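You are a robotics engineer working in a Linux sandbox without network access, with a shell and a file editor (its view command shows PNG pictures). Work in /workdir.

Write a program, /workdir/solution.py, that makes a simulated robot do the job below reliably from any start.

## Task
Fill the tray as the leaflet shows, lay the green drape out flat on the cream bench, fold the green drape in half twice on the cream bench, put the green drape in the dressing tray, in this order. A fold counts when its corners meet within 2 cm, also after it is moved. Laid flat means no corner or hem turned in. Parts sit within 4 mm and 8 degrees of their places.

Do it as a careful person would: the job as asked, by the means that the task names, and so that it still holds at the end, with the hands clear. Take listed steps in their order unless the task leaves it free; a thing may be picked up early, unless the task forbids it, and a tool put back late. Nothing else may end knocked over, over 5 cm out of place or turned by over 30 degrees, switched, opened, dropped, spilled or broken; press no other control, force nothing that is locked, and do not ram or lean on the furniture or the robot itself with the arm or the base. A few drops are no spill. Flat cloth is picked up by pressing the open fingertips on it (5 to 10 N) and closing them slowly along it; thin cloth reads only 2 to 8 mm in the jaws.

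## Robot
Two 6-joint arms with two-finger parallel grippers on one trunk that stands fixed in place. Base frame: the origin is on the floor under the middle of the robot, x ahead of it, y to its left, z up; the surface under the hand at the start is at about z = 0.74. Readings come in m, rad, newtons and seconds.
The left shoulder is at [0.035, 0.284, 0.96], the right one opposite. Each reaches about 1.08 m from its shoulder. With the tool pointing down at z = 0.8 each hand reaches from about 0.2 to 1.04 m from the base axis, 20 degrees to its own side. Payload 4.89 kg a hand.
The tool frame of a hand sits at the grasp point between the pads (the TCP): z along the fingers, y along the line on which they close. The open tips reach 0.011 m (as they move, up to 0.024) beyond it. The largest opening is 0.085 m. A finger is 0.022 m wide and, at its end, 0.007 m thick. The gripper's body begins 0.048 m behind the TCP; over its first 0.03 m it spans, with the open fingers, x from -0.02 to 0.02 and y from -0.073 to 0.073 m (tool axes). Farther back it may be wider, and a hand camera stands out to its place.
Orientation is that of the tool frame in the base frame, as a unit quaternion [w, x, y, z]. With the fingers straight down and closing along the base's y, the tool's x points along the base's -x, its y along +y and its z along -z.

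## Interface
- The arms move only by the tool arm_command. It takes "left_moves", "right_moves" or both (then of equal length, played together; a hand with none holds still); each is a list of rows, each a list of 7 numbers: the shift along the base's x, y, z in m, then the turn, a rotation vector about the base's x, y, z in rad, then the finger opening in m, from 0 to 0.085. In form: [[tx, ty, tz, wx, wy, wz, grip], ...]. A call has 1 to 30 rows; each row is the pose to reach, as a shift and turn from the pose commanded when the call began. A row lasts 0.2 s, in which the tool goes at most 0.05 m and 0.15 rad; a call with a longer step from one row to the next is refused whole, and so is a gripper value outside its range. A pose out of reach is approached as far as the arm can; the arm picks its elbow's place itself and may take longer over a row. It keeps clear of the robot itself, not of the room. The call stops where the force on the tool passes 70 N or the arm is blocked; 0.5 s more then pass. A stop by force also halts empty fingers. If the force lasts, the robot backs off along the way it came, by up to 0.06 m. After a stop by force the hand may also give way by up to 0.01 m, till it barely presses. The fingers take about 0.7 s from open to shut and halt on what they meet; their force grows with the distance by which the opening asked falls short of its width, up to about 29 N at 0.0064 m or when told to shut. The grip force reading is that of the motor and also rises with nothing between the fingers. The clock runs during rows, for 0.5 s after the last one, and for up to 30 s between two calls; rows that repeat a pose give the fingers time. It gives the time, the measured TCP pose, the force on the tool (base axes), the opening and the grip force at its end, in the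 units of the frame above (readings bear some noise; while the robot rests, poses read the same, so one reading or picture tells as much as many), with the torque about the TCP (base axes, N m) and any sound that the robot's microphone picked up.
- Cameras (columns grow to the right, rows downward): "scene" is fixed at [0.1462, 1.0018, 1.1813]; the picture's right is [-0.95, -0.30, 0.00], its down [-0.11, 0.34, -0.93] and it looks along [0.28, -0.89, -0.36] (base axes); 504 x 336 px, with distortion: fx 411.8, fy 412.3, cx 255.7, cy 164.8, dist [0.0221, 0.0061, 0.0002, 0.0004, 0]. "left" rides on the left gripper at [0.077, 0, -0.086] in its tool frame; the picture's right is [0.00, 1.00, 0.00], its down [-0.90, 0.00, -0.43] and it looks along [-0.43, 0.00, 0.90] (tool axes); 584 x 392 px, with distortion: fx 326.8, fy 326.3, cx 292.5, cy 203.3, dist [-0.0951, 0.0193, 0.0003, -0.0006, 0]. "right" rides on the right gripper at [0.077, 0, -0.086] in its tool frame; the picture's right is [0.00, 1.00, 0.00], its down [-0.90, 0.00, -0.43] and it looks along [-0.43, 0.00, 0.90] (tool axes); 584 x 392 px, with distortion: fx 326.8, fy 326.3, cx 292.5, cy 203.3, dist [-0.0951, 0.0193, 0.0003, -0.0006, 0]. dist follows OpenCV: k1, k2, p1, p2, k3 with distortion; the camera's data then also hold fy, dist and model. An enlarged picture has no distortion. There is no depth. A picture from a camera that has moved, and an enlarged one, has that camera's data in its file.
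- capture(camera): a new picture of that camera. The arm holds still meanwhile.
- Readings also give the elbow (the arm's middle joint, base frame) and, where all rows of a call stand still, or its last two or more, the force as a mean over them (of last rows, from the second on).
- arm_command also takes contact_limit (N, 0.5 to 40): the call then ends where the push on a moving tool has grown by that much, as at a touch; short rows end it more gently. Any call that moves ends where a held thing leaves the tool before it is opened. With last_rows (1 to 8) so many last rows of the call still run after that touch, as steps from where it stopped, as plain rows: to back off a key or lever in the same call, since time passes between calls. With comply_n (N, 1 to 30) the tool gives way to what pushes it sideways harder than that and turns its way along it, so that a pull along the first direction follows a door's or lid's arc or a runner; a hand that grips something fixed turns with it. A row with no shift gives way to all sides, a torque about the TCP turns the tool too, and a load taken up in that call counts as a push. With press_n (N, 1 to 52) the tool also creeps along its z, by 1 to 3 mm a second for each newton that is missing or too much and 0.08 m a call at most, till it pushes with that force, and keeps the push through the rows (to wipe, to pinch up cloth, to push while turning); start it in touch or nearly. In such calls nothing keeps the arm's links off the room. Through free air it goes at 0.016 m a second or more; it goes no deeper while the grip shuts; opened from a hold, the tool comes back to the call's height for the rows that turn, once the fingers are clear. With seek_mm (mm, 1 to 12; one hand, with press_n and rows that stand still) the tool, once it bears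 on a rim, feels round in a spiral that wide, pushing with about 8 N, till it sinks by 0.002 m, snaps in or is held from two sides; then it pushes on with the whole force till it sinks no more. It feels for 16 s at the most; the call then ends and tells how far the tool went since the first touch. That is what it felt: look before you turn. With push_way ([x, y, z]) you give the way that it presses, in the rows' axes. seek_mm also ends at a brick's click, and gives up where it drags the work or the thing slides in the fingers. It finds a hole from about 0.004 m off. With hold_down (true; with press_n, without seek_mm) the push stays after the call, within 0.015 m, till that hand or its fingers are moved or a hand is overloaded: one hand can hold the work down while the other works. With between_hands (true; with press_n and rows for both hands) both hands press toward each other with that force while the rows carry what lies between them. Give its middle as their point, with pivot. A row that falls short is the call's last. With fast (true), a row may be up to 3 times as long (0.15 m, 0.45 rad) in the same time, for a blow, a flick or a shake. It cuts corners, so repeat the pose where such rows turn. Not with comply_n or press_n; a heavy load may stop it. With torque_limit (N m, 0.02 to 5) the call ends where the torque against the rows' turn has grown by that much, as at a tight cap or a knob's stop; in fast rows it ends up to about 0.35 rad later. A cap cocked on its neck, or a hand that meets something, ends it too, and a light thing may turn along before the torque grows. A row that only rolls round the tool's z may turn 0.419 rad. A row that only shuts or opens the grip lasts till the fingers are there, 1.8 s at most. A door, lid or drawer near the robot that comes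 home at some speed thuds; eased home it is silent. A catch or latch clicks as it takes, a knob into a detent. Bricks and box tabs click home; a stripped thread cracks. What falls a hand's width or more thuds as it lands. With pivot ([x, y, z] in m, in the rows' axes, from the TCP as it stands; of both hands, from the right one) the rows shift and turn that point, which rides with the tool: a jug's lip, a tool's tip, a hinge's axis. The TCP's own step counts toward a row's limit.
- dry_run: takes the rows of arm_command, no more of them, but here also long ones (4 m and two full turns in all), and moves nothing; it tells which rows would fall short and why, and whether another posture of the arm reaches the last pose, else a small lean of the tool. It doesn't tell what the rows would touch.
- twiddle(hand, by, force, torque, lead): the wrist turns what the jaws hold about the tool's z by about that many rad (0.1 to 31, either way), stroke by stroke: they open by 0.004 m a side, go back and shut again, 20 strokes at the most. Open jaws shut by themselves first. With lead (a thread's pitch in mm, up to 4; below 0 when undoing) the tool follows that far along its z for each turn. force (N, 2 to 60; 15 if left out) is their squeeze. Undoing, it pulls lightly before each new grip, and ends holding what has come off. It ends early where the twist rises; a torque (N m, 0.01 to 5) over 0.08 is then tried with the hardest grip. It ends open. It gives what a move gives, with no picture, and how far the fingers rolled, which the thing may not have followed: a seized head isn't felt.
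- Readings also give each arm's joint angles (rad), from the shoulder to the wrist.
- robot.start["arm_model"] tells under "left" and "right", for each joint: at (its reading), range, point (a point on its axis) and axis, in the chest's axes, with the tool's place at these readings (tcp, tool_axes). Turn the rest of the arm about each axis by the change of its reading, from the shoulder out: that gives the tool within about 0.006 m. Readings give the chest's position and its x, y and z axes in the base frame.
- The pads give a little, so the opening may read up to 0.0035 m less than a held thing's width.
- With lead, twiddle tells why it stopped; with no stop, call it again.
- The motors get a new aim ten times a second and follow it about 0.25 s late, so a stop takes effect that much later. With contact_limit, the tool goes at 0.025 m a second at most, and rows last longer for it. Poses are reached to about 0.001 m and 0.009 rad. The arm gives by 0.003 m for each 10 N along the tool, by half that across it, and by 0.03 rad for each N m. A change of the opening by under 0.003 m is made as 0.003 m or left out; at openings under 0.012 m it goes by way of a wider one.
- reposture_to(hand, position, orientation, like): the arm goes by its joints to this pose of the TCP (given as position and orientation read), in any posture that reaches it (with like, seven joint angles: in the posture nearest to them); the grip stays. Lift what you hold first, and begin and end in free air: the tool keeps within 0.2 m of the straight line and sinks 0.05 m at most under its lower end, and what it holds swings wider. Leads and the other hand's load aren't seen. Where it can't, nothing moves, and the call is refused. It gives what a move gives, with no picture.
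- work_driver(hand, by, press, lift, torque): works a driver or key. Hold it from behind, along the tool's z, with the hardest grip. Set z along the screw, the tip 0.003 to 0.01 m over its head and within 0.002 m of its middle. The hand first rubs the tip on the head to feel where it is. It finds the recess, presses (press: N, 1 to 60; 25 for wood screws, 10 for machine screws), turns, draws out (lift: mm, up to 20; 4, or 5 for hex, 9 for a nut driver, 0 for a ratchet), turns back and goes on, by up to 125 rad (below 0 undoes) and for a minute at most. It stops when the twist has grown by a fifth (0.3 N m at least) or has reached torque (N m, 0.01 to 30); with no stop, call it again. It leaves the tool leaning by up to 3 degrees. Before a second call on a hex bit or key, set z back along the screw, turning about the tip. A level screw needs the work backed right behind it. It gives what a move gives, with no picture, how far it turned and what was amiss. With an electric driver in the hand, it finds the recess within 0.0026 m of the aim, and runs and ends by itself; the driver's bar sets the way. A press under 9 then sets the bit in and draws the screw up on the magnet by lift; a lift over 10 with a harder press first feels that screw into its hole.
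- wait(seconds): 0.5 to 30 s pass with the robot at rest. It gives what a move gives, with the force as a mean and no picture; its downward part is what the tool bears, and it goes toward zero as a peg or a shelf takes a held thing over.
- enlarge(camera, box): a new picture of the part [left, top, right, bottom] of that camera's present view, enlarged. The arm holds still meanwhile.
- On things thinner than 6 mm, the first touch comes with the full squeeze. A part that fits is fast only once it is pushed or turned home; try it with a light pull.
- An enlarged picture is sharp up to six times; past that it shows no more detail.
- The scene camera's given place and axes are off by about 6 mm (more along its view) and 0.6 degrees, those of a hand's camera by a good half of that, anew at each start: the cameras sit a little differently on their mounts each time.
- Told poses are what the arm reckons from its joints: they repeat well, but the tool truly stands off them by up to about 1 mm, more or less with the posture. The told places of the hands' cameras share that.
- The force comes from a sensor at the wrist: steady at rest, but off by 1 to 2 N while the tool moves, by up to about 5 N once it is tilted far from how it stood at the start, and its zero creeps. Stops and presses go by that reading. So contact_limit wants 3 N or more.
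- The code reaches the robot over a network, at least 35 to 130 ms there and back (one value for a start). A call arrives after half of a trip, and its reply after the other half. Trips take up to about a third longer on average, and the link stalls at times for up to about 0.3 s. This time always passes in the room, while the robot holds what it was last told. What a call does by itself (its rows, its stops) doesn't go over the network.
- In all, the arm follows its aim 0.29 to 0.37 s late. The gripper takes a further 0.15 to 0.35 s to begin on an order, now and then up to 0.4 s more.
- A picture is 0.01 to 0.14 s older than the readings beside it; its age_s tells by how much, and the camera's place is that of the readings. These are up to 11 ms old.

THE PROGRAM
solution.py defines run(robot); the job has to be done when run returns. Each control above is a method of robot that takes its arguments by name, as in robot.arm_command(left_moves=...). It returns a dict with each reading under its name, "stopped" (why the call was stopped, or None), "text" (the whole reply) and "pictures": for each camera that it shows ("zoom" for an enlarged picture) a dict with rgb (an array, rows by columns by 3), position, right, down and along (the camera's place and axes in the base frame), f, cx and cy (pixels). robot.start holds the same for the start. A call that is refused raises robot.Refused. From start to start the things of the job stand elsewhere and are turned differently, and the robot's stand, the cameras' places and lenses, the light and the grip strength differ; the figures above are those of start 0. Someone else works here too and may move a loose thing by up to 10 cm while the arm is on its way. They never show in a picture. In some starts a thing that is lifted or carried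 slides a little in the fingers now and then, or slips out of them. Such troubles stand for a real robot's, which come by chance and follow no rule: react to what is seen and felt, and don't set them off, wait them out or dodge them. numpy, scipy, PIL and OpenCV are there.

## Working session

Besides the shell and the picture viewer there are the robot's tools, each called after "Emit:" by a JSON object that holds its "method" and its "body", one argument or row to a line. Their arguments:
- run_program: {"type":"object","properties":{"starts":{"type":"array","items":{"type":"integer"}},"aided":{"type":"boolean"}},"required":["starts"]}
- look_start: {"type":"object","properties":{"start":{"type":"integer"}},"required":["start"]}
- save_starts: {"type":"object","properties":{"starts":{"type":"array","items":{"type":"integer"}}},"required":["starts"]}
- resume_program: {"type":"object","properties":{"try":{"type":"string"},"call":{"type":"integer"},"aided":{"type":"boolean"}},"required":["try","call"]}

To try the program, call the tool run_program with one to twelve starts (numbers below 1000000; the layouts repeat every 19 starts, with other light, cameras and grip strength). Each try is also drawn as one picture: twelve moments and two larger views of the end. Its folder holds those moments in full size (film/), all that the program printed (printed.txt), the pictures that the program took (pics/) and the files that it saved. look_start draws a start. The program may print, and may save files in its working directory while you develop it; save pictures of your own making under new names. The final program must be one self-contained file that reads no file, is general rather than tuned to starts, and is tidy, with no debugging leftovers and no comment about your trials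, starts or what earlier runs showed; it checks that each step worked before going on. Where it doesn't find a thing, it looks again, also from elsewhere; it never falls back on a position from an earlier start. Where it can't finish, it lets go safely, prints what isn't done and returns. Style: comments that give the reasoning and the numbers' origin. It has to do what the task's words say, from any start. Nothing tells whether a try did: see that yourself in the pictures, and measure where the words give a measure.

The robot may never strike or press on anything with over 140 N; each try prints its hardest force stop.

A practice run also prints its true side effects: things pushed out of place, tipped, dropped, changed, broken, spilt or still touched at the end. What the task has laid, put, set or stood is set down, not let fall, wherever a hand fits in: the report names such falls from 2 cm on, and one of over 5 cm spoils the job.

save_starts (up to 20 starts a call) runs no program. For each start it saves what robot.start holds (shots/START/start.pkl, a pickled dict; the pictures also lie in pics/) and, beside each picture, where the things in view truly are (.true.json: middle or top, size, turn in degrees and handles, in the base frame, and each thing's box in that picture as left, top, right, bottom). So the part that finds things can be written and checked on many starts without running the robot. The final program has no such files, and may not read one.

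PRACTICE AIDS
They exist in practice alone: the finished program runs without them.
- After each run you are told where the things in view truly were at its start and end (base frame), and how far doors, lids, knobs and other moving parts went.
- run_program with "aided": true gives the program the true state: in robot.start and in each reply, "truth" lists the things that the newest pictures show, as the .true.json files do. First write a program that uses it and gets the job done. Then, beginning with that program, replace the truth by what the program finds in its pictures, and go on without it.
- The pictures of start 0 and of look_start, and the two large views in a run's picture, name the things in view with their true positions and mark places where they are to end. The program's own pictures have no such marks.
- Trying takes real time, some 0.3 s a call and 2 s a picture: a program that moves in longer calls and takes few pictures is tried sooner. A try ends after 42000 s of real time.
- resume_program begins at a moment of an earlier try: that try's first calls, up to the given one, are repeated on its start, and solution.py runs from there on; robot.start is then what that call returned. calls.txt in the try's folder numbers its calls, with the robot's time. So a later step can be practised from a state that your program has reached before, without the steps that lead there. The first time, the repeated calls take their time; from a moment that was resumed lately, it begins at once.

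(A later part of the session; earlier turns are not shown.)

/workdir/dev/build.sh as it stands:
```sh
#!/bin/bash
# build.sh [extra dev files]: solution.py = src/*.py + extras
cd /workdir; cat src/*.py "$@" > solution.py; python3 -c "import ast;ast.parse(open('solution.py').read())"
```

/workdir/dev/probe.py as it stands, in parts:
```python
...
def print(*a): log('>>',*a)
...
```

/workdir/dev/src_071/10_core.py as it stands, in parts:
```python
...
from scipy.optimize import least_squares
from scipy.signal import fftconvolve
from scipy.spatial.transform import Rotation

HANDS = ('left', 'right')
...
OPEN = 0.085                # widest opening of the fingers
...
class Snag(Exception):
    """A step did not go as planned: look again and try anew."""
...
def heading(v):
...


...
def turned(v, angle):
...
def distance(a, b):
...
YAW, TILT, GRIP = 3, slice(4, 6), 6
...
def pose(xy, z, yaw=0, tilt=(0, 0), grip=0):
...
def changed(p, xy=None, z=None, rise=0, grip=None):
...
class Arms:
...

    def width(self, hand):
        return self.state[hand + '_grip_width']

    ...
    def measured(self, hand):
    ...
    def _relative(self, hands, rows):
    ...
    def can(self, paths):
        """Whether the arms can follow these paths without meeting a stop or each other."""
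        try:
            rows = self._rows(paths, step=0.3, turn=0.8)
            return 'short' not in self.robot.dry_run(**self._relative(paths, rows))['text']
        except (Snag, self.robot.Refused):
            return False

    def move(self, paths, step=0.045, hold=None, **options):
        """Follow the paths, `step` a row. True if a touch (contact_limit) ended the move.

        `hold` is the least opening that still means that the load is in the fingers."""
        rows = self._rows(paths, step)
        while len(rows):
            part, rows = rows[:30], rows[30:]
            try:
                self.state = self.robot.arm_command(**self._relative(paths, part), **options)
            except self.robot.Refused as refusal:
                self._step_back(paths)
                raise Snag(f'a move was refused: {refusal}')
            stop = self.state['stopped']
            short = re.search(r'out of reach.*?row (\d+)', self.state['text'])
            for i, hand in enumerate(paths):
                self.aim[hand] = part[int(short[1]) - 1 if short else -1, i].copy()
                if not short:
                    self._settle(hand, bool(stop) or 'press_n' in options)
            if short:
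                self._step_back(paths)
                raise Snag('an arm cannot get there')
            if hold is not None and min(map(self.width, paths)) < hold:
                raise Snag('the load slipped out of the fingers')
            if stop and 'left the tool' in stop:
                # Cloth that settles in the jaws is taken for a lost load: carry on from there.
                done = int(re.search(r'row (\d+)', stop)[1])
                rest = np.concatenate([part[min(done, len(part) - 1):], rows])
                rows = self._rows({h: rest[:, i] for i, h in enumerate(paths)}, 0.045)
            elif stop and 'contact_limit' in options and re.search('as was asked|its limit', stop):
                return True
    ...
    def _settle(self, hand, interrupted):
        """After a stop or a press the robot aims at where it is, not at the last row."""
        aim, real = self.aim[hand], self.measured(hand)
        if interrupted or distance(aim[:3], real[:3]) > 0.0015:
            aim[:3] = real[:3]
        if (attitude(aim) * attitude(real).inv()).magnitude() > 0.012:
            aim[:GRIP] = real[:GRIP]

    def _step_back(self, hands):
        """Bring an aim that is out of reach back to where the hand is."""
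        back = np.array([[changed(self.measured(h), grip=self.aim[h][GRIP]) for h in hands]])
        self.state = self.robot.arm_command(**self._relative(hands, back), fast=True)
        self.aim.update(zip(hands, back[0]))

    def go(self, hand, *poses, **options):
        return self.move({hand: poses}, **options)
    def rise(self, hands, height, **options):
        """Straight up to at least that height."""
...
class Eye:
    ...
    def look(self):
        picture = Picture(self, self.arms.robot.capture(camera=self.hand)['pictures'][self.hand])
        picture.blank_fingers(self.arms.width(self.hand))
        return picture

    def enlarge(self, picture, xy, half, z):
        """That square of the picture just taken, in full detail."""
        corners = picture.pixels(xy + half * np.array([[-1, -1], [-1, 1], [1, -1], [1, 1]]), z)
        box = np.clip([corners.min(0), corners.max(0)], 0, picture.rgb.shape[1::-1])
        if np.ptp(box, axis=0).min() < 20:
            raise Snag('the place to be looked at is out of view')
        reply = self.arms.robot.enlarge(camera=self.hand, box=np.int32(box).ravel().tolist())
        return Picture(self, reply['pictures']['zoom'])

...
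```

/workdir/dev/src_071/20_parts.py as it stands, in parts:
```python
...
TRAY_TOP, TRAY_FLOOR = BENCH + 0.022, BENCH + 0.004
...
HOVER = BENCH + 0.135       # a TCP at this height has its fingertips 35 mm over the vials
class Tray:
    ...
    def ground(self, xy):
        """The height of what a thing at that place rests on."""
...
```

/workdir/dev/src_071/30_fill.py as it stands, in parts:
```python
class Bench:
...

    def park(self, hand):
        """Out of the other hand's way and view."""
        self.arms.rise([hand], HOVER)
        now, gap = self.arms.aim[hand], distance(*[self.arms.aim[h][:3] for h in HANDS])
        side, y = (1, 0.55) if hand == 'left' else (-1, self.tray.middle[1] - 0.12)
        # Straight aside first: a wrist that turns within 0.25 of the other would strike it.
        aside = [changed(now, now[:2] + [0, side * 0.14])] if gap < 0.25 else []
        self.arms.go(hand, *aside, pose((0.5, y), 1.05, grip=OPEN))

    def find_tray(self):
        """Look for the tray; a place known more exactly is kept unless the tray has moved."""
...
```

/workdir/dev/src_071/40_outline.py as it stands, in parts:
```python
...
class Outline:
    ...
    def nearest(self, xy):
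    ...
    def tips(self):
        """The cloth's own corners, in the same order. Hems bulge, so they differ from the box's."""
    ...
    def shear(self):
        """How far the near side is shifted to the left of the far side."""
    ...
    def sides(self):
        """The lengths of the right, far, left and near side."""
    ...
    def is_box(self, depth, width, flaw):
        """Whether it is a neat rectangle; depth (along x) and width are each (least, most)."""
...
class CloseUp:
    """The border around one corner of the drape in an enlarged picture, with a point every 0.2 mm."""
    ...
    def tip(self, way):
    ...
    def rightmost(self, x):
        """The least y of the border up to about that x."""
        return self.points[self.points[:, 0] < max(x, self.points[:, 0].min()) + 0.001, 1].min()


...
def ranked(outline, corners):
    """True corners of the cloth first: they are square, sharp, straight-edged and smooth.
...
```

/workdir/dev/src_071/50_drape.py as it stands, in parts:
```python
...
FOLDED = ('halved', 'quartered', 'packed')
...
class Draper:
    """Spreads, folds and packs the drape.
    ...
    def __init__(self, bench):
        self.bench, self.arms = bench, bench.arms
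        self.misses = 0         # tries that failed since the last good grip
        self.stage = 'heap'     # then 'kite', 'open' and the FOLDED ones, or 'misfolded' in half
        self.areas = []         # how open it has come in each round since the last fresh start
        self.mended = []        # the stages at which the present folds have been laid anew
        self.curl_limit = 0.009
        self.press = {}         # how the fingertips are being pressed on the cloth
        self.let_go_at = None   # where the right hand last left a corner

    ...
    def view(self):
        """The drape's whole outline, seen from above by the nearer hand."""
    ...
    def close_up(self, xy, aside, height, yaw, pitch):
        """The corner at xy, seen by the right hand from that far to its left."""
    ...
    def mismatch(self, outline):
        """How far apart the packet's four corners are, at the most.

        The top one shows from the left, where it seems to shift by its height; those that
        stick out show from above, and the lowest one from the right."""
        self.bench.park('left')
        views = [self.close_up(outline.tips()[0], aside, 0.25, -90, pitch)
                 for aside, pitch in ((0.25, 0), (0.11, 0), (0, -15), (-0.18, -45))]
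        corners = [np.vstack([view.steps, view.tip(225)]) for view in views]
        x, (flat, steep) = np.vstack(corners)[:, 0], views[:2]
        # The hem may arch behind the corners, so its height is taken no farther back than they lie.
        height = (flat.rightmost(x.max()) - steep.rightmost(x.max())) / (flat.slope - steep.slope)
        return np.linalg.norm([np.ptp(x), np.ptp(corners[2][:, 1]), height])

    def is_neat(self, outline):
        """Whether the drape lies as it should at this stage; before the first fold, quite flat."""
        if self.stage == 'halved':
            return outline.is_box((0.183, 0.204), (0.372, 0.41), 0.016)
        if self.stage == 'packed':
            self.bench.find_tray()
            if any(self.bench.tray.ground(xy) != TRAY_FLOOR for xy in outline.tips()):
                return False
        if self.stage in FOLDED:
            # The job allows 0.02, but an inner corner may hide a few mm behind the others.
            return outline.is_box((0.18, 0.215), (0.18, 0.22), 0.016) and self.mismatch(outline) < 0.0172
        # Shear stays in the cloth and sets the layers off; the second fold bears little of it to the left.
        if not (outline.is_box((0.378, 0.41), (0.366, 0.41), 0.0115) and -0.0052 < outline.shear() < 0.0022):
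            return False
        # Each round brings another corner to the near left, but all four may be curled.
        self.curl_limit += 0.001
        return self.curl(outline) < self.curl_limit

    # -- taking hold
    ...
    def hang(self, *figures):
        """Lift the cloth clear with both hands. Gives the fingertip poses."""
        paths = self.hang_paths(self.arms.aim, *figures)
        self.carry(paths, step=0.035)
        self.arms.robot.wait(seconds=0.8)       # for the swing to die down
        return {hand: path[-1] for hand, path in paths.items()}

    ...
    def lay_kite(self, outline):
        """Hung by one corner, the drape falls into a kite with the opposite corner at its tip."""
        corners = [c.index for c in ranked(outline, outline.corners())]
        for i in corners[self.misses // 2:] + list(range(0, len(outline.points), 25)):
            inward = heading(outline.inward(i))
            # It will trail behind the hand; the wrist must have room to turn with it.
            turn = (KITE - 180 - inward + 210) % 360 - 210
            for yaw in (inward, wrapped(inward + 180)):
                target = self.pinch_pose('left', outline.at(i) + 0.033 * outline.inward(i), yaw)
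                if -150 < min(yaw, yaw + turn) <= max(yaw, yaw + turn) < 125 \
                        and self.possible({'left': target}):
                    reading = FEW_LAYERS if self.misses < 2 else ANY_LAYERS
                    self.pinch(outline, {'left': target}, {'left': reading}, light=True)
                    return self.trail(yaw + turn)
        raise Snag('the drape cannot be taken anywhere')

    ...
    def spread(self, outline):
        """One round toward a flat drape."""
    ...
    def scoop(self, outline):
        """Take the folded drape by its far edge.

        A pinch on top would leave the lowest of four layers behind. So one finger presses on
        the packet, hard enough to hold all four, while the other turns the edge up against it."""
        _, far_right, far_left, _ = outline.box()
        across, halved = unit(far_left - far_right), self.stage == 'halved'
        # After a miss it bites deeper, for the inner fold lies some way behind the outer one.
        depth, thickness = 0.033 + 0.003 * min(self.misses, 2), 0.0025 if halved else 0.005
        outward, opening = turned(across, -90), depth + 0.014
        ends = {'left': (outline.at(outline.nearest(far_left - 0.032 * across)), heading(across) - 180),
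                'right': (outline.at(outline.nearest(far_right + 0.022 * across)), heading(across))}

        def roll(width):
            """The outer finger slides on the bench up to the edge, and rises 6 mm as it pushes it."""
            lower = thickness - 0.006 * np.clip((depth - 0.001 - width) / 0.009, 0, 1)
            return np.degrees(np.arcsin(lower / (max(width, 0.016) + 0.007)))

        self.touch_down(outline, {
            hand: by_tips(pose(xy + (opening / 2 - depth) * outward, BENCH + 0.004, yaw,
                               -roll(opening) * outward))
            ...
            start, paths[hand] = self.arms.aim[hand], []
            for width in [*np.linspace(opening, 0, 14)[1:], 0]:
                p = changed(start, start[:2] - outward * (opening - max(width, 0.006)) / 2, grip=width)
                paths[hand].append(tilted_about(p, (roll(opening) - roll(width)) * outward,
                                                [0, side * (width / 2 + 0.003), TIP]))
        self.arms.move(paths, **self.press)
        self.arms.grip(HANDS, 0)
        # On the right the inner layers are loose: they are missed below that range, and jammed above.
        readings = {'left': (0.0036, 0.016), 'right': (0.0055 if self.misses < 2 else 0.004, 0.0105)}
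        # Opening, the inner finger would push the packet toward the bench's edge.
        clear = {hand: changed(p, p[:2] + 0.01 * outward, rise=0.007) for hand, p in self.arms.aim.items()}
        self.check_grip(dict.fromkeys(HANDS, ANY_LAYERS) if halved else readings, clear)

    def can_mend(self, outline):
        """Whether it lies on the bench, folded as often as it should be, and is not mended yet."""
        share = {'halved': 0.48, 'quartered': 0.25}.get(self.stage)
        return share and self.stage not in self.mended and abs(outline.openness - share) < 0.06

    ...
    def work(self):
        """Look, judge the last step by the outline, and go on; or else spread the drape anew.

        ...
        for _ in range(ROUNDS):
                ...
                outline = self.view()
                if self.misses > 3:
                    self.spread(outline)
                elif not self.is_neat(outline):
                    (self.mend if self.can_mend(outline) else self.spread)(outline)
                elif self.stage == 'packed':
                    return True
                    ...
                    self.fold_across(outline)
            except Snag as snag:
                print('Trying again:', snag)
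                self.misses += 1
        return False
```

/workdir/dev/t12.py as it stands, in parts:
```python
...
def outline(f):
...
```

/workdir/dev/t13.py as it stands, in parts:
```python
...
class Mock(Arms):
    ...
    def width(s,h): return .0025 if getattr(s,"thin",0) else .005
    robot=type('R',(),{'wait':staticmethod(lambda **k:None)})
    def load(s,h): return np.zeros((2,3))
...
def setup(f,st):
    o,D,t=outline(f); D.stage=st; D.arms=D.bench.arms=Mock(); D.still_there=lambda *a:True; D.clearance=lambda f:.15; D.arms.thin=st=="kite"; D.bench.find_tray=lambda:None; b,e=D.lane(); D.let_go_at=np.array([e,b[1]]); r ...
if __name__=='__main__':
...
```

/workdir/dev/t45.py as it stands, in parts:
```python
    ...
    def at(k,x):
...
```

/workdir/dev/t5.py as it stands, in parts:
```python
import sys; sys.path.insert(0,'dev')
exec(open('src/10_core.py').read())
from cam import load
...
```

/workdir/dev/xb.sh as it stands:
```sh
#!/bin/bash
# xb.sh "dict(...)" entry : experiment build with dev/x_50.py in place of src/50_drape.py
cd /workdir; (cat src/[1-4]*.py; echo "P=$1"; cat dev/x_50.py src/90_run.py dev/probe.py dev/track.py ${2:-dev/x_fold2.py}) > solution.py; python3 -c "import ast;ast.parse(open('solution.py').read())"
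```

```bash
cd /workdir && grep -n -B8 -A22 "^\[494" runs/071_start212/log.txt | cut -c1-260; sed -n '485,505p' runs/071_start212/calls.txt | cut -c1-250; for f in 041_start89 051_start117 051_start129 064_start132 070_start186 070_start190; do echo == $f; grep -A4 SHORT runs/$f/log.txt | cut -c1-150; done
```

```text
76-[448 851s] GAP 13.0 true (15.4, [6.0, 14.0, 6.0])
77-[459 874s] pinch quartered {'left': (7.1, -91, [3.0, -0.0]), 'right': (4.4, 88, [2.0, -0.0])}
78-[459 874s]    press [[('l', 12.3, 21.4, 54.5), ('r', 15.1, 22.9, 54.5)], [('l', 13.7, 21.3, 54.1), ('r', 13.8, 22.9, 54.5)], [('l', 14.2, 27.8, 7.1), ('r', 13.5, 29.6, 4.4)]]
79-[462 880s] TRACK pack hung [[0.522, -0.324, 0.803], [0.508, -0.295, 0.818], [0.509, -0.302, 0.801], [0.513, -0.319, 0.8]] [2.8, 3.9] [[0.517, -0.15, 0.9685], [0.5178, -0.2824, 0.9673]]
80-[469 896s] VIEW 15 packed area 0.26 sides [197, 192, 196, 216] flaw 17 shear 2.5 ('open', 0.26, 'dist', [6, 17, 17, 21, 21, 23])
81-[489 925s] pinch heap {'left': (0.0, 47, [3.0, -3.0])}
82-[489 925s]    press [[('l', 6.0, 30.5, 42.1)], [('l', 5.4, 30.5, 42.1)], [('l', 5.5, 30.9, 42.1)], [('l', 6.3, 31.0, 42.3)], [('l', 5.8, 31.5, 42.3)], [('l', 6.7, 31.9, 42.3)], [('l', 5.9, 32.0, 0.0)]]
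83-[492 930s] >> Trying again: the fingers did not take the cloth as they should
84:[494 931s] SHORT ['right hand out of reach, approached as far as the arm can: row 1 (row 1: the arm would meet the other arm; short by 0.008 m and 0.0 rad)']
85-[495 932s] >> Trying again: an arm cannot get there
86-[496 933s] SHORT ['right hand out of reach, approached as far as the arm can: row 1 (row 1: the arm would meet the other arm; short by 0.033 m and 0.0 rad)']
87-[497 934s] >> Trying again: an arm cannot get there
88-[498 935s] SHORT ['right hand out of reach, approached as far as the arm can: row 2 (row 2: the arm would meet the other arm; short by 0.039 m and 0.0 rad)']
89-[499 936s] >> Trying again: an arm cannot get there
90-[500 938s] SHORT ['right hand out of reach, approached as far as the arm can: row 3 (row 3: the arm would meet the other arm; short by 0.042 m and 0.0 rad)']
91-[501 939s] >> Trying again: an arm cannot get there
92-[502 940s] SHORT ['right hand out of reach, approached as far as the arm can: row 4 (row 4: the arm would meet the other arm; short by 0.041 m and 0.0 rad)']
93-[502 940s] Traceback (most recent call last):
94-  File "solution.py", line 1709, in run
95-    try: _run(_Spy(robot))
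96-         ~~~~^^^^^^^^^^^^^
97-  File "solution.py", line 1665, in run
98-    packed = draper.work()
99-  File "solution.py", line 1623, in work
100-    outline = self.view()
101-  File "solution.py", line 1686, in g
102-    r=f(self,*a,**k)
103-  File "solution.py", line 1092, in view
104-    self.bench.park('left' if in_tray else 'right')
105-    ~~~~~~~~~~~~~~~^^^^^^^^^^^^^^^^^^^^^^^^^^^^^^^^
106-  File "solution.py", line 600, in park
485 916.9 s arm_command
486 918.0 s arm_command
487 918.9 s arm_command
488 924.3 s arm_command
489 925.2 s arm_command
490 926.2 s arm_command
491 928.4 s arm_command
492 929.5 s arm_command
493 930.4 s arm_command
494 931.4 s arm_command
495 932.3 s arm_command
496 933.3 s arm_command
497 934.2 s arm_command
498 935.4 s arm_command
499 936.3 s arm_command
500 937.7 s arm_command
501 938.7 s arm_command
502 940.2 s arm_command
== 041_start89
[25 571s] SHORT ['right hand out of reach, approached as far as the arm can: row 12 (row 12: joint 6 at its end (1 is at the shoulder); short by 0.013
[26 572s] Traceback (most recent call last):
  File "solution.py", line 1324, in run
    try: _run(_Spy(robot))
         ~~~~^^^^^^^^^^^^^
== 051_start117
[390 722s] SHORT ['left hand out of reach, approached as far as the arm can: row 2 (row 2: the arm would meet the other arm; short by 0.025 m and 0.0 
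[391 722s] >> Trying again: an arm cannot get there
[394 725s] STOP stopped in row 2 (left hand): the force on the tool passed its limit at 83 N (the readings are from after the  0.0499 0.0851
[394 725s] >> Trying again: the arm was stopped: stopped in row 2 (left hand): the force on the tool passed its limit at 83 N (the readings are from a
[398 731s] VIEW 14 heap area 0.25 sides [201, 190, 191, 207] flaw 13 shear 11.2 ('open', 0.25, 'dist', [6, 9, 13, 14, 16, 16])
== 051_start129
[605 1264s] SHORT ['right hand out of reach, approached as far as the arm can: row 16 (row 16: the arm would meet the other arm; short by 0.011 m and 
[606 1265s] >> Trying again: an arm cannot get there
[611 1273s] VIEW 29 open area 0.49 sides [339, 388, 339, 388] flaw 146 shear 1.9 ('open', 0.49, 'dist', [66, 288, 353, 354, 370, 391])
[612 1273s] dry left hand would fall short: row 3 (row 3: the arm would meet the other arm; short by 0.048 m and 0.209 rad; another posture of the
[612 1273s]   not possible {'right': [0.6, 0.3, 0.76, -131.46, -0.0, -0.0], 'left': [0.87, 0.13, 0.76, -101.72, -0.0, -0.0]}
== 064_start132
[92 140s] SHORT ["right hand out of reach, approached as far as the arm can: row 10 (row 10: the arm would meet the robot's body; short by 0.014 m and
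[93 141s] snag spirit vial an arm cannot get there
[102 154s] picked suture tube err [-2.3, -1.3] 0.0248 yaw 0.0
[107 162s] fell suture tube {'name': 'capped suture tube', 'centre': [-0.102, -0.532, 0.013], 'size': [0.026, 0.026, 0.077], 'yaw': -73.0, 'tilt': 89,
[108 164s] SHORT ["right hand out of reach, approached as far as the arm can: row 9 (row 9: the arm would meet the robot's body; short by 0.008 m and 
[109 165s] snag suture tube an arm cannot get there
[110 166s] END t 166.5 real 416
== 070_start186
[273 488s] SHORT ['right hand out of reach, approached as far as the arm can: row 7 (row 7: the arm would meet the other arm; short by 0.006 m and 0.0
[274 489s] >> Trying again: an arm cannot get there
[276 493s] SHORT ['right hand out of reach, approached as far as the arm can: row 6 (row 6: the arm would meet the other arm; short by 0.003 m and 0.0
[277 495s] >> Trying again: an arm cannot get there
[278 496s] STOP stopped in row 2 (left hand): the force on the tool passed its limit at 70 N (the readings are from after the  0.0048 0.0044
[278 496s] >> Trying again: the arm was stopped: stopped in row 2 (left hand): the force on the tool passed its limit at 70 N (the readings are from a
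[286 513s] VIEW 10 heap area 0.18 sides [246, 96, 267, 158] flaw 49 shear 49.2 ('open', 0.18, 'dist', [6, 23, 45, 50, 66, 72])
== 070_start190
[284 446s] SHORT ['right hand out of reach, approached as far as the arm can: row 12 (row 12: the arm would meet the other arm; short by 0.015 m and 0
[285 446s] >> Trying again: an arm cannot get there
[290 454s] VIEW 9 open area 0.56 sides [344, 409, 257, 321] flaw 103 shear -8.9 ('open', 0.55, 'dist', [132, 214, 232, 305, 317, 347])
[291 454s] dry left hand would fall short: row 3, 4 (row 3: the arm would meet the other arm; short by 0.007 m and 0.017 rad; another posture of 
[291 454s]   not possible {'right': [0.51, 0.16, 0.76, -1.92, 0.0, -0.0], 'left': [0.77, -0.03, 0.76, -84.67, 0.0, -0.0]}
```

```bash
cd /workdir && cat > solution.py <<'EOF'
import numpy as np
def run(robot):
    def show(tag, r, h):
        print(tag, np.round(r[h+'_position'],4), [l[:170] for l in r['text'].split('\n') if 'out of reach' in l], r['stopped'])
    def cmd(tag,h,rows):
        try: r=robot.arm_command(**{h+'_moves':rows}); show(tag,r,h); return r
        except robot.Refused as e: print(tag,'REFUSED',e)
    z=[0,0,0,0,0,0,.085]
    cmd('far','left',[[.049*k,0,0,0,0,0,.085] for k in range(1,14)])
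    cmd('zero','left',[z])
    cmd('back 10mm','left',[[-.01,0,0,0,0,0,.085]])
    cmd('back 49mm','left',[[-.049,0,0,0,0,0,.085]])
    cmd('back','left',[[-.049*k,0,0,0,0,0,.085] for k in range(1,7)])
    cmd('to other','right',[[0.01*k,.04*k,0,0,0,0,.085] for k in range(1,15)])
    cmd('zero','right',[z])
    cmd('back 10mm','right',[[0,-.01,0,0,0,0,.085]])
    cmd('back','right',[[0,-.049*k,0,0,0,0,.085] for k in range(1,8)])
    cmd('roll','right',[[0,0,0,0,0,-.14*k,.085] for k in range(1,30)])
    r=cmd('zero','right',[z]); print(r and r['right_orientation'])
    r=cmd('back .05','right',[[0,0,0,0,0,.05,.085]]); print(r and r['right_orientation'])
EOF
```

```text
(no output)
```

Emit:
{"method": "run_program", "body": {
  "starts": [0],
  "aided": true
}}

```text
start 0: the program ran to its end; ended at 23 s after 12 calls; force stops 0; side effects: none; picture: runs/076_start0/film.png
truly, at the start (base frame, m): steel gallipot middle [0.43, -0.166, 0.76], turned 42.0 degrees; steel gallipot middle [0.464, -0.307, 0.76], turned -86.0 degrees; small iodine vial middle [0.644, -0.008, 0.779], turned -84.0 degrees; small spirit vial middle [0.484, -0.41, 0.779], turned 13.0 degrees; capped suture tube middle [0.469, -0.565, 0.778], turned -139.0 degrees; green drape middle [0.643, 0.197, 0.761], its own corners [[0.613, 0.203, 0.741], [0.556, 0.103, 0.741], [0.687, 0.202, 0.741], [0.689, 0.344, 0.741]], 22% lying open; cream bench top [0.773, -0.079, 0.74], turned -90.0 degrees; dressing tray top [0.673, -0.264, 0.744], turned -90.0 degrees; dressing tray middle [0.673, -0.324, 0.751], turned -90.0 degrees; leaflet middle [0.931, -0.386, 0.873], turned -88.0 degrees
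truly, at the end (base frame, m): steel gallipot middle [0.43, -0.166, 0.76], turned 42.0 degrees; steel gallipot middle [0.464, -0.307, 0.76], turned -86.0 degrees; small iodine vial middle [0.644, -0.008, 0.779], turned -84.0 degrees; small spirit vial middle [0.484, -0.41, 0.779], turned 13.0 degrees; capped suture tube middle [0.469, -0.565, 0.778], turned -139.0 degrees; green drape middle [0.643, 0.197, 0.761], its own corners [[0.613, 0.203, 0.741], [0.556, 0.103, 0.741], [0.687, 0.202, 0.741], [0.689, 0.344, 0.741]], 22% lying open; cream bench top [0.773, -0.079, 0.74], turned -90.0 degrees; dressing tray top [0.673, -0.264, 0.744], turned -90.0 degrees; dressing tray middle [0.673, -0.324, 0.751], turned -90.0 degrees; leaflet middle [0.931, -0.386, 0.873], turned -88.0 degrees
far [0.8989 0.1714 1.0056] ['left hand out of reach, approached as far as the arm can: row 5 (row 5: joint 3 at its end (1 is at the shoulder); short by 0.022 m and 0.0 rad)'] None
zero [0.8987 0.1714 1.006 ] [] None
back 10mm [0.8888 0.1717 1.0062] [] None
back 49mm [0.8407 0.1716 1.0058] [] None
back [0.546  0.1714 1.0061] [] None
to other [0.6858 0.1644 1.0499] [] None
zero [0.686  0.164  1.0501] [] None
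back 10mm [0.6865 0.1543 1.0501] [] None
back [ 0.6866 -0.1872  1.05  ] [] None
roll [ 0.6866 -0.1907  1.05  ] ['right hand out of reach, approached as far as the arm can: row 22 (row 22: joint 6 at its end (1 is at the shoulder); short by 0.002 m and 0.175 rad)'] None
zero [ 0.6866 -0.1906  1.0499] [] None
[-0.003, 0.993, 0.114, 0.0]
back .05 [ 0.6866 -0.1906  1.0499] [] None
[-0.003, 0.99, 0.139, 0.0]
```

```bash
cd /workdir && echo "- after a short row the robot aims at the REACHED pose (076): no step back needed" >> NOTES* && python3 - <<'EOF'
import re
def edit(path, pairs):
    s=open(path).read()
    for a,b in pairs:
        assert s.count(a)==1,(path,s.count(a),a[:70])
        s=s.replace(a,b)
    open(path,'w').write(s)

edit('src/10_core.py',[
('''            except self.robot.Refused as refusal:
                self._step_back(paths)
                raise Snag(f'a move was refused: {refusal}')
            stop = self.state['stopped']
            short = re.search(r'out of reach.*?row (\\d+)', self.state['text'])
            for i, hand in enumerate(paths):
                self.aim[hand] = part[int(short[1]) - 1 if short else -1, i].copy()
                if not short:
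                    self._settle(hand, bool(stop) or 'press_n' in options)
            if short:
                self._step_back(paths)
                raise Snag('an arm cannot get there')
''','''            except self.robot.Refused as refusal:
                self.state = self.robot.wait(seconds=0.5)       # it may have moved part of the way
                for hand in paths:
                    self._settle(hand, True)
                raise Snag(f'a move was refused: {refusal}')
            stop = self.state['stopped']
            short = re.search(r'out of reach.*?row (\\d+)', self.state['text'])
            for i, hand in enumerate(paths):
                self.aim[hand] = part[int(short[1]) - 1 if short else -1, i].copy()
                self._settle(hand, bool(stop or short) or 'press_n' in options)
            if short:
                raise Snag('an arm cannot get there')
'''),
('''        """After a stop or a press the robot aims at where it is, not at the last row."""''',
 '''        """After a stop, a press or a row that fell short, the robot aims at where it is."""'''),
('''    def _step_back(self, hands):
        """Bring an aim that is out of reach back to where the hand is."""
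        back = np.array([[changed(self.measured(h), grip=self.aim[h][GRIP]) for h in hands]])
        self.state = self.robot.arm_command(**self._relative(hands, back), fast=True)
        self.aim.update(zip(hands, back[0]))

''',''),
('''from scipy.signal import fftconvolve
''','''from scipy.signal import fftconvolve
from scipy.spatial.distance import pdist
'''),
])

edit('src/30_fill.py',[
('''    def park(self, hand):
        """Out of the other hand's way and view."""
        self.arms.rise([hand], HOVER)
        now, gap = self.arms.aim[hand], distance(*[self.arms.aim[h][:3] for h in HANDS])
        side, y = (1, 0.55) if hand == 'left' else (-1, self.tray.middle[1] - 0.12)
        # Straight aside first: a wrist that turns within 0.25 of the other would strike it.
        aside = [changed(now, now[:2] + [0, side * 0.14])] if gap < 0.25 else []
        self.arms.go(hand, *aside, pose((0.5, y), 1.05, grip=OPEN))
''','''    def park(self, hand, farther=0):
        """Out of the other hand's way and view."""
        self.arms.rise([hand], HOVER)
        now, gap = self.arms.aim[hand], distance(*[self.arms.aim[h][:3] for h in HANDS])
        side, y = (1, 0.55) if hand == 'left' else (-1, self.tray.middle[1] - 0.12)
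        # Straight aside first: a wrist that turns within 0.25 of the other would strike it.
        # Slowly, too, for cloth may have stayed on a finger.
        if gap < 0.25:
            self.arms.go(hand, changed(now, now[:2] + [0, side * 0.14]), step=0.025)
        self.arms.go(hand, pose((0.5, y + side * farther), 1.05, grip=OPEN))

    def make_way(self, hand):
        """Park that hand; if the other arm is in its way, that one goes first."""
        try:
            self.park(hand)
        except Snag:
            self.park('left' if hand == 'right' else 'right')
            self.park(hand)
'''),
])

edit('src/40_outline.py',[
('''        return self.points[self.points[:, 0] < max(x, self.points[:, 0].min()) + 0.001, 1].min()''',
 '''        return self.points[self.points[:, 0] < max(x, self.points[:, 0].min()) + 0.002, 1].min()'''),
])

edit('src/50_drape.py',[
('''        self.curl_limit = 0.009
''','''        self.flat_rounds = 0    # how often it has lain flat
'''),
('''        self.bench.park('left' if in_tray else 'right')
''','''        self.bench.make_way('left' if in_tray else 'right')
'''),
('''        The top one shows from the left, where it seems to shift by its height; those that
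        stick out show from above, and the lowest one from the right."""
        self.bench.park('left')
        views = [self.close_up(outline.tips()[0], aside, 0.25, -90, pitch)
                 for aside, pitch in ((0.25, 0), (0.11, 0), (0, -15), (-0.18, -45))]
        corners = [np.vstack([view.steps, view.tip(225)]) for view in views]
        x, (flat, steep) = np.vstack(corners)[:, 0], views[:2]
        # The hem may arch behind the corners, so its height is taken no farther back than they lie.
        height = (flat.rightmost(x.max()) - steep.rightmost(x.max())) / (flat.slope - steep.slope)
        return np.linalg.norm([np.ptp(x), np.ptp(corners[2][:, 1]), height])
''','''        Each makes a step in the border: the top one as seen from the left, the lowest one as seen
        from the right. How far it then seems to shift against the view from above gives its height."""
        self.bench.park('left')
        left, above, right = [self.close_up(outline.tips()[0], aside, 0.25, -90, pitch)
                              for aside, pitch in ((0.25, 0), (0, -15), (-0.18, -45))]
        corners = []
        for x in np.vstack([[*view.steps, view.tip(225)] for view in (left, above, right)])[:, 0]:
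            for side in (left, right):
                height = max(0, (side.rightmost(x) - above.rightmost(x)) / (side.slope - above.slope))
                corners.append((x, above.rightmost(x) - above.slope * height, height))
        return pdist(corners).max()
'''),
('''    def is_neat(self, outline):
        """Whether the drape lies as it should at this stage; before the first fold, quite flat."""
        if self.stage == 'halved':
            return outline.is_box((0.183, 0.204), (0.372, 0.41), 0.016)
        if self.stage == 'packed':
            self.bench.find_tray()
            if any(self.bench.tray.ground(xy) != TRAY_FLOOR for xy in outline.tips()):
                return False
        if self.stage in FOLDED:
            # The job allows 0.02, but an inner corner may hide a few mm behind the others.
            return outline.is_box((0.18, 0.215), (0.18, 0.22), 0.016) and self.mismatch(outline) < 0.0172
        # Shear stays in the cloth and sets the layers off; the second fold bears little of it to the left.
        if not (outline.is_box((0.378, 0.41), (0.366, 0.41), 0.0115) and -0.0052 < outline.shear() < 0.0022):
            return False
        # Each round brings another corner to the near left, but all four may be curled.
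        self.curl_limit += 0.001
        return self.curl(outline) < self.curl_limit
''','''    def fault(self, outline):
        """What is wrong with the way the drape lies at this stage, or None."""
        if self.stage not in FOLDED:
            return self.fault_when_flat(outline)
        # Half a side is 0.195; where the layers lie fanned out, a side comes out longer.
        limits = ((0.183, 0.204), (0.372, 0.41)) if self.stage == 'halved' else ((0.18, 0.209),) * 2
        if not outline.is_box(*limits, 0.016):
            return 'its edges are not even'
        if self.stage == 'halved':
            return None
        if self.stage == 'packed':
            self.bench.find_tray()
            if any(self.bench.tray.ground(xy) != TRAY_FLOOR for xy in outline.tips()):
                return "it is not all on the tray's floor"
        # The job allows 0.02; the close-ups are good to about 1 mm, and rather overrate the gap.
        gap = self.mismatch(outline)
        return f'its corners are {gap:.3f} apart' if gap > 0.0195 else None

    def fault_when_flat(self, outline):
        # A corner that is turned in leaves a gap of a finger's width or more in the square.
        if not outline.is_box((0.378, 0.41), (0.36, 0.41), 0.0115) or outline.sides()[3] < 0.378:
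            return f'it lies {outline.openness:.0%} open'
        # Shear and curl set the layers off, the second fold bearing little shear to the left.
        # Laying it anew may never rid it of them, so a little more is accepted each time.
        self.flat_rounds += 1
        if not -0.0052 < outline.shear() < min(0.002 + 0.0002 * self.flat_rounds, 0.004):
            return f'it is sheared by {outline.shear():.3f}'
        curl = self.curl(outline)
        return f'a corner stands {curl:.3f} high' if curl > 0.0093 + 0.0007 * self.flat_rounds else None
'''),
('''        corners = [c.index for c in ranked(outline, outline.corners())]
        for i in''','''        over_tray = self.bench.tray.gap(outline.points).min() < 0.05
        self.bench.park('right', 0.18 * over_tray)
        corners = [c.index for c in ranked(outline, outline.corners())]
        for i in'''),
('''        # After a miss it bites deeper, for the inner fold lies some way behind the outer one.
        depth, thickness = 0.033 + 0.003 * min(self.misses, 2), 0.0025 if halved else 0.005
        outward, opening = turned(across, -90), depth + 0.014
        ends = {'left': (outline.at(outline.nearest(far_left - 0.032 * across)), heading(across) - 180),
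                'right': (outline.at(outline.nearest(far_right + 0.022 * across)), heading(across))}
''','''        # It has to press that deep in, for the inner fold lies some way behind the outer one.
        depth, opening, thickness = 0.033, 0.05, 0.0025 if halved else 0.005
        outward = turned(across, -90)
        ends = {'left': (far_left - 0.032 * across, heading(across) - 180),
                'right': (far_right + 0.022 * across, heading(across))}
'''),
('''        readings = {'left': (0.0036, 0.016), 'right': (0.0055 if self.misses < 2 else 0.004, 0.0105)}''',
 '''        readings = {'left': (0.0036, 0.016), 'right': (0.0045 if self.misses < 2 else 0.004, 0.0105)}'''),
('''                if self.misses > 3:
                    self.spread(outline)
                elif not self.is_neat(outline):
                    (self.mend if self.can_mend(outline) else self.spread)(outline)
''','''                fault = 'it cannot be gripped' if self.misses > 3 else self.fault(outline)
                print(f'Drape ({self.stage}):', fault or 'neat')
                if fault:
                    (self.mend if self.can_mend(outline) else self.spread)(outline)
'''),
('''        return share and self.stage not in self.mended and abs(outline.openness - share) < 0.06''',
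 '''        return (share and self.misses < 4 and self.stage not in self.mended
                and abs(outline.openness - share) < 0.06)'''),
('''            except Snag as snag:
                print('Trying again:', snag)
                self.misses += 1''','''            except (Snag, self.arms.robot.Refused) as snag:
                print('Trying again:', snag)
                self.misses += 1'''),
])
EOF
cat dev/t45.py | head -40; cat dev/t33.py; cat dev/t12.py | head -30
```

```text
import pickle,numpy as np,re,itertools
R=pickle.load(open('/workdir/out/gaps.pkl','rb'))
tw=lambda a:np.array([np.cos(np.radians(a)),np.sin(np.radians(a))])
def D(P): P=np.array(P); return np.linalg.norm(P[:,None]-P[None],axis=-1).max()
R=[r for r in R if D(r['oc'])<.06]
for r in R:
    a,b,c=r['f'].split(':')
    m=re.search(r'VIEW %d \w+ area \S+ sides (\[.*?\]) flaw (\d+)'%int(c),open(f'/workdir/runs/{a}_start{b}/log.txt').read())
    r['sides']=eval(m[1]) if m else [195]*4; r['T']=D(r['oc'])*1000
def est(r,dx=.002,confirm=0,pairs=((0,1),(2,3)),hmin=-9,hmax=9,show=False,last=True):
    V=r['V']; sl=[v[2] for v in V]
    S=[s[:,0] for p,s,_ in V]; tips=[p[np.argmax(p@tw(225))][0] for p,s,_ in V]
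    X=list(tips)
    for k,s in enumerate(S):
        others=np.concatenate([S[j] for j in range(4) if j!=k]+[tips])
        for x in s:
            if not confirm or (k<3 and confirm==1) or (k==0 and confirm==2) or np.abs(others-x).min()<.0012: X.append(x)
    def at(k,x):
        p=V[k][0]; return p[p[:,0]<max(x+dx,p[:,0].min()+dx),1].min() if last=='upto' else p[abs(p[:,0]-x-dx)<.0005,1].min(initial=9)
    P=[]
    for x in X:
        y=[at(k,x) for k in range(4)]
        if max(y)>8: continue
        for a,b in pairs:
            h=np.clip((y[a]-y[b])/(sl[a]-sl[b]),hmin,hmax); k=b if b<3 else a; P.append((x,y[k]-sl[k]*h,h))
    if show: print(np.round((np.array(P)-[P[0][0],P[0][1],0])*1000,1))
    return D(P)*1000 if P else 99
if __name__=='__main__':
  T=np.array([r['T'] for r in R]); big=np.array([max(r['sides'])>=209 for r in R]); pk=np.array([r['stage']=='packed' for r in R])
  print('big',[(r['f'],round(r['T'])) for r,b in zip(R,big) if b])
  out=[]
  for dx,confirm,pairs,hmin,last in itertools.product((.001,.0015,.002,.003),(0,1,2,3),(((0,1),(2,3)),((0,1),(1,2),(2,3)),((0,2),(2,3)),((0,1),(1,2)),((0,2),)),(-9,-.001,0),(True,'upto')):
    e=np.array([est(r,dx,confirm,pairs,hmin,last=last) for r in R]); e2=np.where(big,99,e); thr=e2[T>=20].min(); d=(e-T)[(T>12)&(T<25)&~big]
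    out.append(((e2[T<20]<thr-.3).sum(),(e2[(T<20)&pk]<thr-.3).sum(),round(thr,1),round(np.median(d),1),round(d.std(),1),round(np.median(abs(d-np.median(d))),2),dx,confirm,pairs,hmin,last))
  print((T<20).sum(),((T<20)&pk).sum())
  for o in sorted(out,key=lambda o:(-o[0]-o[1],o[4]))[:14]: print(o)
  print()
  for o in sorted(out,key=lambda o:o[4])[:8]: print(o)
exec(open('dev/t13.py').read().rsplit("if __name__",1)[0])
for f,st in (('runs/066_start155/top20.pkl','halved'),('runs/066_start155/top14.pkl','quartered'),('runs/066_start151/top09.pkl','packed'),('runs/066_start159/top18.pkl','packed'),('runs/066_start148/top09.pkl','packed'),('runs/066_start157/top05.pkl','open'),('runs/066_start150/top09.pkl','halved')):
    o,D=setup(f,st); D.arms.thin=True; P=D.pinch
    def pin(outline,t,r,light=False): print('   ',{h:(at_tips(p)[:2].round(3).tolist(),p[3:6].round().tolist()) for h,p in t.items()},r,light); P(outline,t,r,light)
    D.pinch=pin; print(f,D.bench.front,o.tips()[0].round(3)); D.spread(o); print('   ->',D.stage,int(D.arms.maxlean))
o,D=setup('runs/066_start150/top09.pkl','halved'); D.fold_along(o); print(D.stage)
for fr,ty in ((.549,-.174),(.549,-.274),(.499,-.124),(.349,-.324)):
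    xy=np.array([fr+.03,ty+.29])
    for aside,h,yaw,pitch in ((.25,.25,-90,0),(.11,.25,-90,0),(0,.25,-90,-15),(-.18,.25,-90,-45),(.39-.45,.3,90,25)):
        p=pose(xy+[0,aside],BENCH+h,yaw,pitch*toward(yaw),OPEN); p[:3]-=attitude(p).apply(CAMERA); print((leaned('right',p)-p)[4:6].round(),round(p[2]-BENCH,3),end=' ')
    print()
# offline: pairs/holds on saved top pkl files
import sys,glob,pickle; sys.path.insert(0,'dev')
exec(''.join(open(f).read() for f in sorted(glob.glob('src/[1-5]*.py'))))
def outline(f):
    import gzip; d=pickle.load((gzip.open if open(f,'rb').read(2)==b'\x1f\x8b' else open)(f,'rb')); p=Patch.__new__(Patch); p.low=d['low']; p.pixel=.001; p.rgb=d['rgb'].astype(np.float32); p.seen=d['seen']
    p.xy=p.low+np.stack(np.meshgrid(*map(np.arange,p.seen.shape),indexing='ij'),-1)*.001
    l=np.log(p.rgb+4); p.tint=l[...,::2]-l[...,1:2]-d['tint']
    b=Bench.__new__(Bench); b.arms=None; b.front=d['front']; b.tray=Tray(d['tray'],0); return Outline(p),Draper(b),d['truth']
if __name__=='__main__':
  for s,n,st in ((39,3,'kite'),(44,3,'kite'),(43,4,'kite'),(39,5,'open'),(42,5,'open'),(46,6,'open'),(43,6,'open'),(43,7,'open')):
    o,D,t=outline(f'runs/029_start{s}/top{n:02d}.pkl'); D.stage=st; b,e=D.lane(); D.let_go_at=np.array([e,b[1]])
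    oc=np.array(t['own_corners'])[:,:2]
    for r,l in D.pairs(o)[:1]:
        print(s,n,[(int(distance(oc,o.at(i)).argmin()),int(distance(oc,o.at(i)).min()*1000)) for i in (r,l)],[({h:None if p is None else (int(p[3]),int(np.hypot(*p[4:6]))) for h,p in T.items()},[int(v) for v in W.values()]) for T,W in D.holds(o,r,l)][:2])
```

```bash
cd /workdir && python3 - <<'EOF'
def edit(path, pairs):
    s=open(path).read()
    for a,b in pairs:
        assert s.count(a)==1,(path,s.count(a),a[:70])
        s=s.replace(a,b)
    open(path,'w').write(s)
edit('src/10_core.py',[
('''    def width(self, hand):
        return self.state''','''    def call(self, control, **arguments):
        try:
            return getattr(self.robot, control)(**arguments)
        except self.robot.Refused as refusal:
            raise Snag(f'{control} was refused: {refusal}')

    def width(self, hand):
        return self.state'''),
('''            return 'short' not in self.robot.dry_run(**self._relative(paths, rows))['text']
        except (Snag, self.robot.Refused):''','''            return 'short' not in self.call('dry_run', **self._relative(paths, rows))['text']
        except Snag:'''),
('''                self.state = self.robot.arm_command(**self._relative(paths, part), **options)
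            except self.robot.Refused as refusal:
                self.state = self.robot.wait(seconds=0.5)       # it may have moved part of the way
                for hand in paths:
                    self._settle(hand, True)
                raise Snag(f'a move was refused: {refusal}')
''','''                self.state = self.call('arm_command', **self._relative(paths, part), **options)
            except Snag:
                self.state = self.call('wait', seconds=0.5)     # it may have moved part of the way
                for hand in paths:
                    self._settle(hand, True)
                raise
'''),
('''self.arms.robot.capture(camera=self.hand)''','''self.arms.call('capture', camera=self.hand)'''),
('''self.arms.robot.enlarge(camera=self.hand, box''','''self.arms.call('enlarge', camera=self.hand, box'''),
])
edit('src/50_drape.py',[
('''            except (Snag, self.arms.robot.Refused) as snag:''','''            except Snag as snag:'''),
('''self.arms.robot.wait(seconds=0.8)       #''','''self.arms.call('wait', seconds=0.8)     #'''),
])
EOF
grep -n "robot\b" src/*.py | grep -v "#\|\"\"\"" | cut -c1-140; dev/build.sh; python3 -m pyflakes solution.py 2>&1 | head; 
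sed -i "s/robot=type('R',(),{'wait':staticmethod(lambda \*\*k:None)})/call=staticmethod(lambda *a,**k:None)/" dev/t13.py
python3 dev/t13.py 2>&1 | cut -c1-150; python3 dev/t33.py 2>&1 | cut -c1-150 | tail -22
cat > dev/t47.py <<'EOF'
exec(open('/workdir/dev/t45.py').read().split("if __name__")[0]); DD=D
exec(open('/workdir/solution.py').read())
bad=fr=0
for r in sorted(R,key=lambda r:r['T']):
    V=[]
    for k in (0,2,3):
        c=CloseUp.__new__(CloseUp); c.points,c.steps,c.slope=r['V'][k]; V.append(c)
    d=Draper.__new__(Draper); d.bench=type('B',(),{'park':lambda s,h:0})(); it=iter(V); d.close_up=lambda *a:next(it)
    g=d.mismatch(type('O',(),{'tips':lambda s:[0]})())*1000; ok=g<=19.5 and max(r['sides'])<209
    if ok and r['T']>=20: bad+=1; print('false accept',r['f'],r['T'],g)
    if not ok and r['T']<20: fr+=1; print('false reject',r['f'],r['stage'],round(r['T'],1),round(g,1),max(r['sides']))
print(len(R),bad,fr)
EOF
python3 dev/t47.py
```

```text
src/10_core.py:4:Lengths are in metres, angles in degrees, places in the robot's base frame.
src/10_core.py:148:    def __init__(self, robot):
src/10_core.py:149:        self.robot = robot
src/10_core.py:150:        self.state = robot.start
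src/10_core.py:155:            return getattr(self.robot, control)(**arguments)
src/10_core.py:156:        except self.robot.Refused as refusal:
src/30_fill.py:6:    def __init__(self, robot):
src/30_fill.py:7:        self.arms = Arms(robot)
src/90_run.py:16:def run(robot):
src/90_run.py:17:    bench = Bench(robot)
python3.13: No module named pyflakes
Traceback (most recent call last):
  File "/workdir/dev/t13.py", line 18, in <module>
    o,D=setup(f'runs/029_start{s}/top{n:02d}.pkl',st); r=getattr(D,fn)(o); print(s,n,fn,r,D.stage,D.arms.rows,int(D.arms.maxlean),{h:a.round(2).tolist
                                                         ~~~~~~~~~~~~~^^^
  File "<string>", line 1402, in lay_kite
  File "<string>", line 1294, in pinch
  File "<string>", line 1283, in check_grip
Snag: the fingers did not take the cloth as they should
    {'left': ([0.614, 0.008], [-49.0, 0.0, -0.0])} {'left': (0.0017, 0.0048)} True
   -> kite 0
runs/066_start151/top09.pkl 0.4010000000000001 [ 0.567 -0.336]
    {'left': ([0.611, -0.178], [-49.0, 0.0, -0.0])} {'left': (0.0017, 0.0048)} True
   -> kite 8
runs/066_start159/top18.pkl 0.5500000000000003 [ 0.723 -0.22 ]
    {'left': ([0.747, -0.05], [-44.0, 0.0, -0.0])} {'left': (0.0017, 0.0048)} True
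   -> kite 10
runs/066_start148/top09.pkl 0.49900000000000017 [ 0.67  -0.141]
    {'left': ([0.854, -0.138], [-43.0, 12.0, -11.0])} {'left': (0.0017, 0.0048)} True
   -> kite 21
runs/066_start157/top05.pkl 0.5500000000000003 [ 0.785 -0.078]
    {'right': ([0.605, 0.204], [-154.0, -0.0, -0.0]), 'left': ([0.937, 0.35], [20.0, 0.0, 0.0])} {'left': (0.0017, 0.014), 'right': (0.0017, 0.014)} F
   -> open 16
runs/066_start150/top09.pkl 0.4000000000000001 [0.438 0.148]
    {'right': ([0.47, 0.186], [1.0, 22.0, 1.0]), 'left': ([0.584, 0.187], [1.0, -22.0, -1.0])} {'left': (0.0017, 0.014), 'right': (0.0017, 0.0033)} Tr
   -> open 22
quartered
[0. 0.] 0.164 [0. 0.] 0.164 [0. 0.] 0.147 [0. 0.] 0.135 [0. 0.] 0.255 
[0. 0.] 0.164 [0. 0.] 0.164 [0. 0.] 0.147 [0. 0.] 0.135 [0. 0.] 0.255 
[1. 2.] 0.164 [0. 0.] 0.164 [0. 0.] 0.147 [0. 0.] 0.135 [0. 0.] 0.255 
[0. 0.] 0.164 [0. 0.] 0.164 [0. 0.] 0.147 [0. 0.] 0.135 [0. 0.] 0.255 
false reject 071:214:12 packed 16.9 20.4 204
false reject 070:197:28 packed 17.7 20.6 201
false reject 068:170:25 packed 19.0 26.0 209
false reject 071:205:23 quartered 19.7 20.9 196
false reject 071:198:10 quartered 19.7 19.7 197
94 0 5
```

```bash
cd /workdir && sed -i 's/D.arms.thin=st=="kite"/D.arms.thin=st in ("kite","heap")/' dev/t13.py && cat > dev/t48.py <<'EOF'
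exec(open('dev/t13.py').read().rsplit("if __name__",1)[0])
for s,n,st,fn,thin in ((43,2,'heap','lay_kite',1),(43,4,'kite','lay_by_two',1),(43,7,'open','lay_by_two',1),(43,8,'open','fold_across',1),(43,11,'halved','fold_along',0),(43,13,'quartered','pack',0),(43,13,'quartered','mend',0),(43,11,'halved','mend',0)):
    o,D=setup(f'runs/029_start{s}/top{n:02d}.pkl',st); D.arms.thin=thin; D.curl=lambda o:.008; D.mismatch=lambda o:.021
    print(s,n,st,D.fault(o),'|',end=' '); r=getattr(D,fn)(o); print(fn,r,D.stage,D.arms.rows)
o,D=setup('runs/066_start151/top09.pkl','packed'); D.mismatch=lambda o:.018; print(D.fault(o), o.sides().round(3)); D.bench.make_way('left'); print(D.arms.aim)
EOF
python3 dev/t48.py 2>&1 | cut -c1-200; dev/build.sh; python3 - <<'EOF'
import ast,re
s=open('/workdir/solution.py').read(); t=ast.parse(s)
names=[n.name for n in ast.walk(t) if isinstance(n,(ast.FunctionDef,ast.ClassDef))]
for n in t.body:
    if isinstance(n,ast.Assign):
        for x in ast.walk(n.targets[0]):
            if isinstance(x,ast.Name): names.append(x.id)
    if isinstance(n,(ast.Import,ast.ImportFrom)): names+=[a.asname or a.name for a in n.names]
print('unused',[n for n in set(names) if len(re.findall(r'\b'+n+r'\b',s))<2])
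print(len(s.splitlines()),max(map(len,s.splitlines())))
print([l for l in s.splitlines() if re.search(r'trial|start \d|earlier run|batch',l)])
EOF
```

```text
43 2 heap it lies 24% open | lay_kite None kite 113
43 4 kite it lies 51% open | lay_by_two True open 149
43 7 open None | lay_by_two True open 121
43 8 open None | fold_across None halved 82
43 11 halved its edges are not even | fold_along None quartered 114
43 13 quartered its edges are not even | pack None packed 84
43 13 quartered its edges are not even | mend None quartered 84
43 11 halved its edges are not even | mend None halved 87
its edges are not even [0.217 0.196 0.199 0.206]
{'left': array([0.5  , 0.55 , 1.05 , 0.   , 0.   , 0.   , 0.085]), 'right': array([ 0.5 , -0.3 ,  1.05,  0.  ,  0.  ,  0.  ,  0.08])}
unused []
1699 114
[]
```

```bash
cd /workdir && cp -r src dev/src_077 && cp solution.py dev/solution_077.py && echo "- 077: first clean unaided batch 217-228, launched 18:27" >> NOTES*
```

```text
(no output)
```

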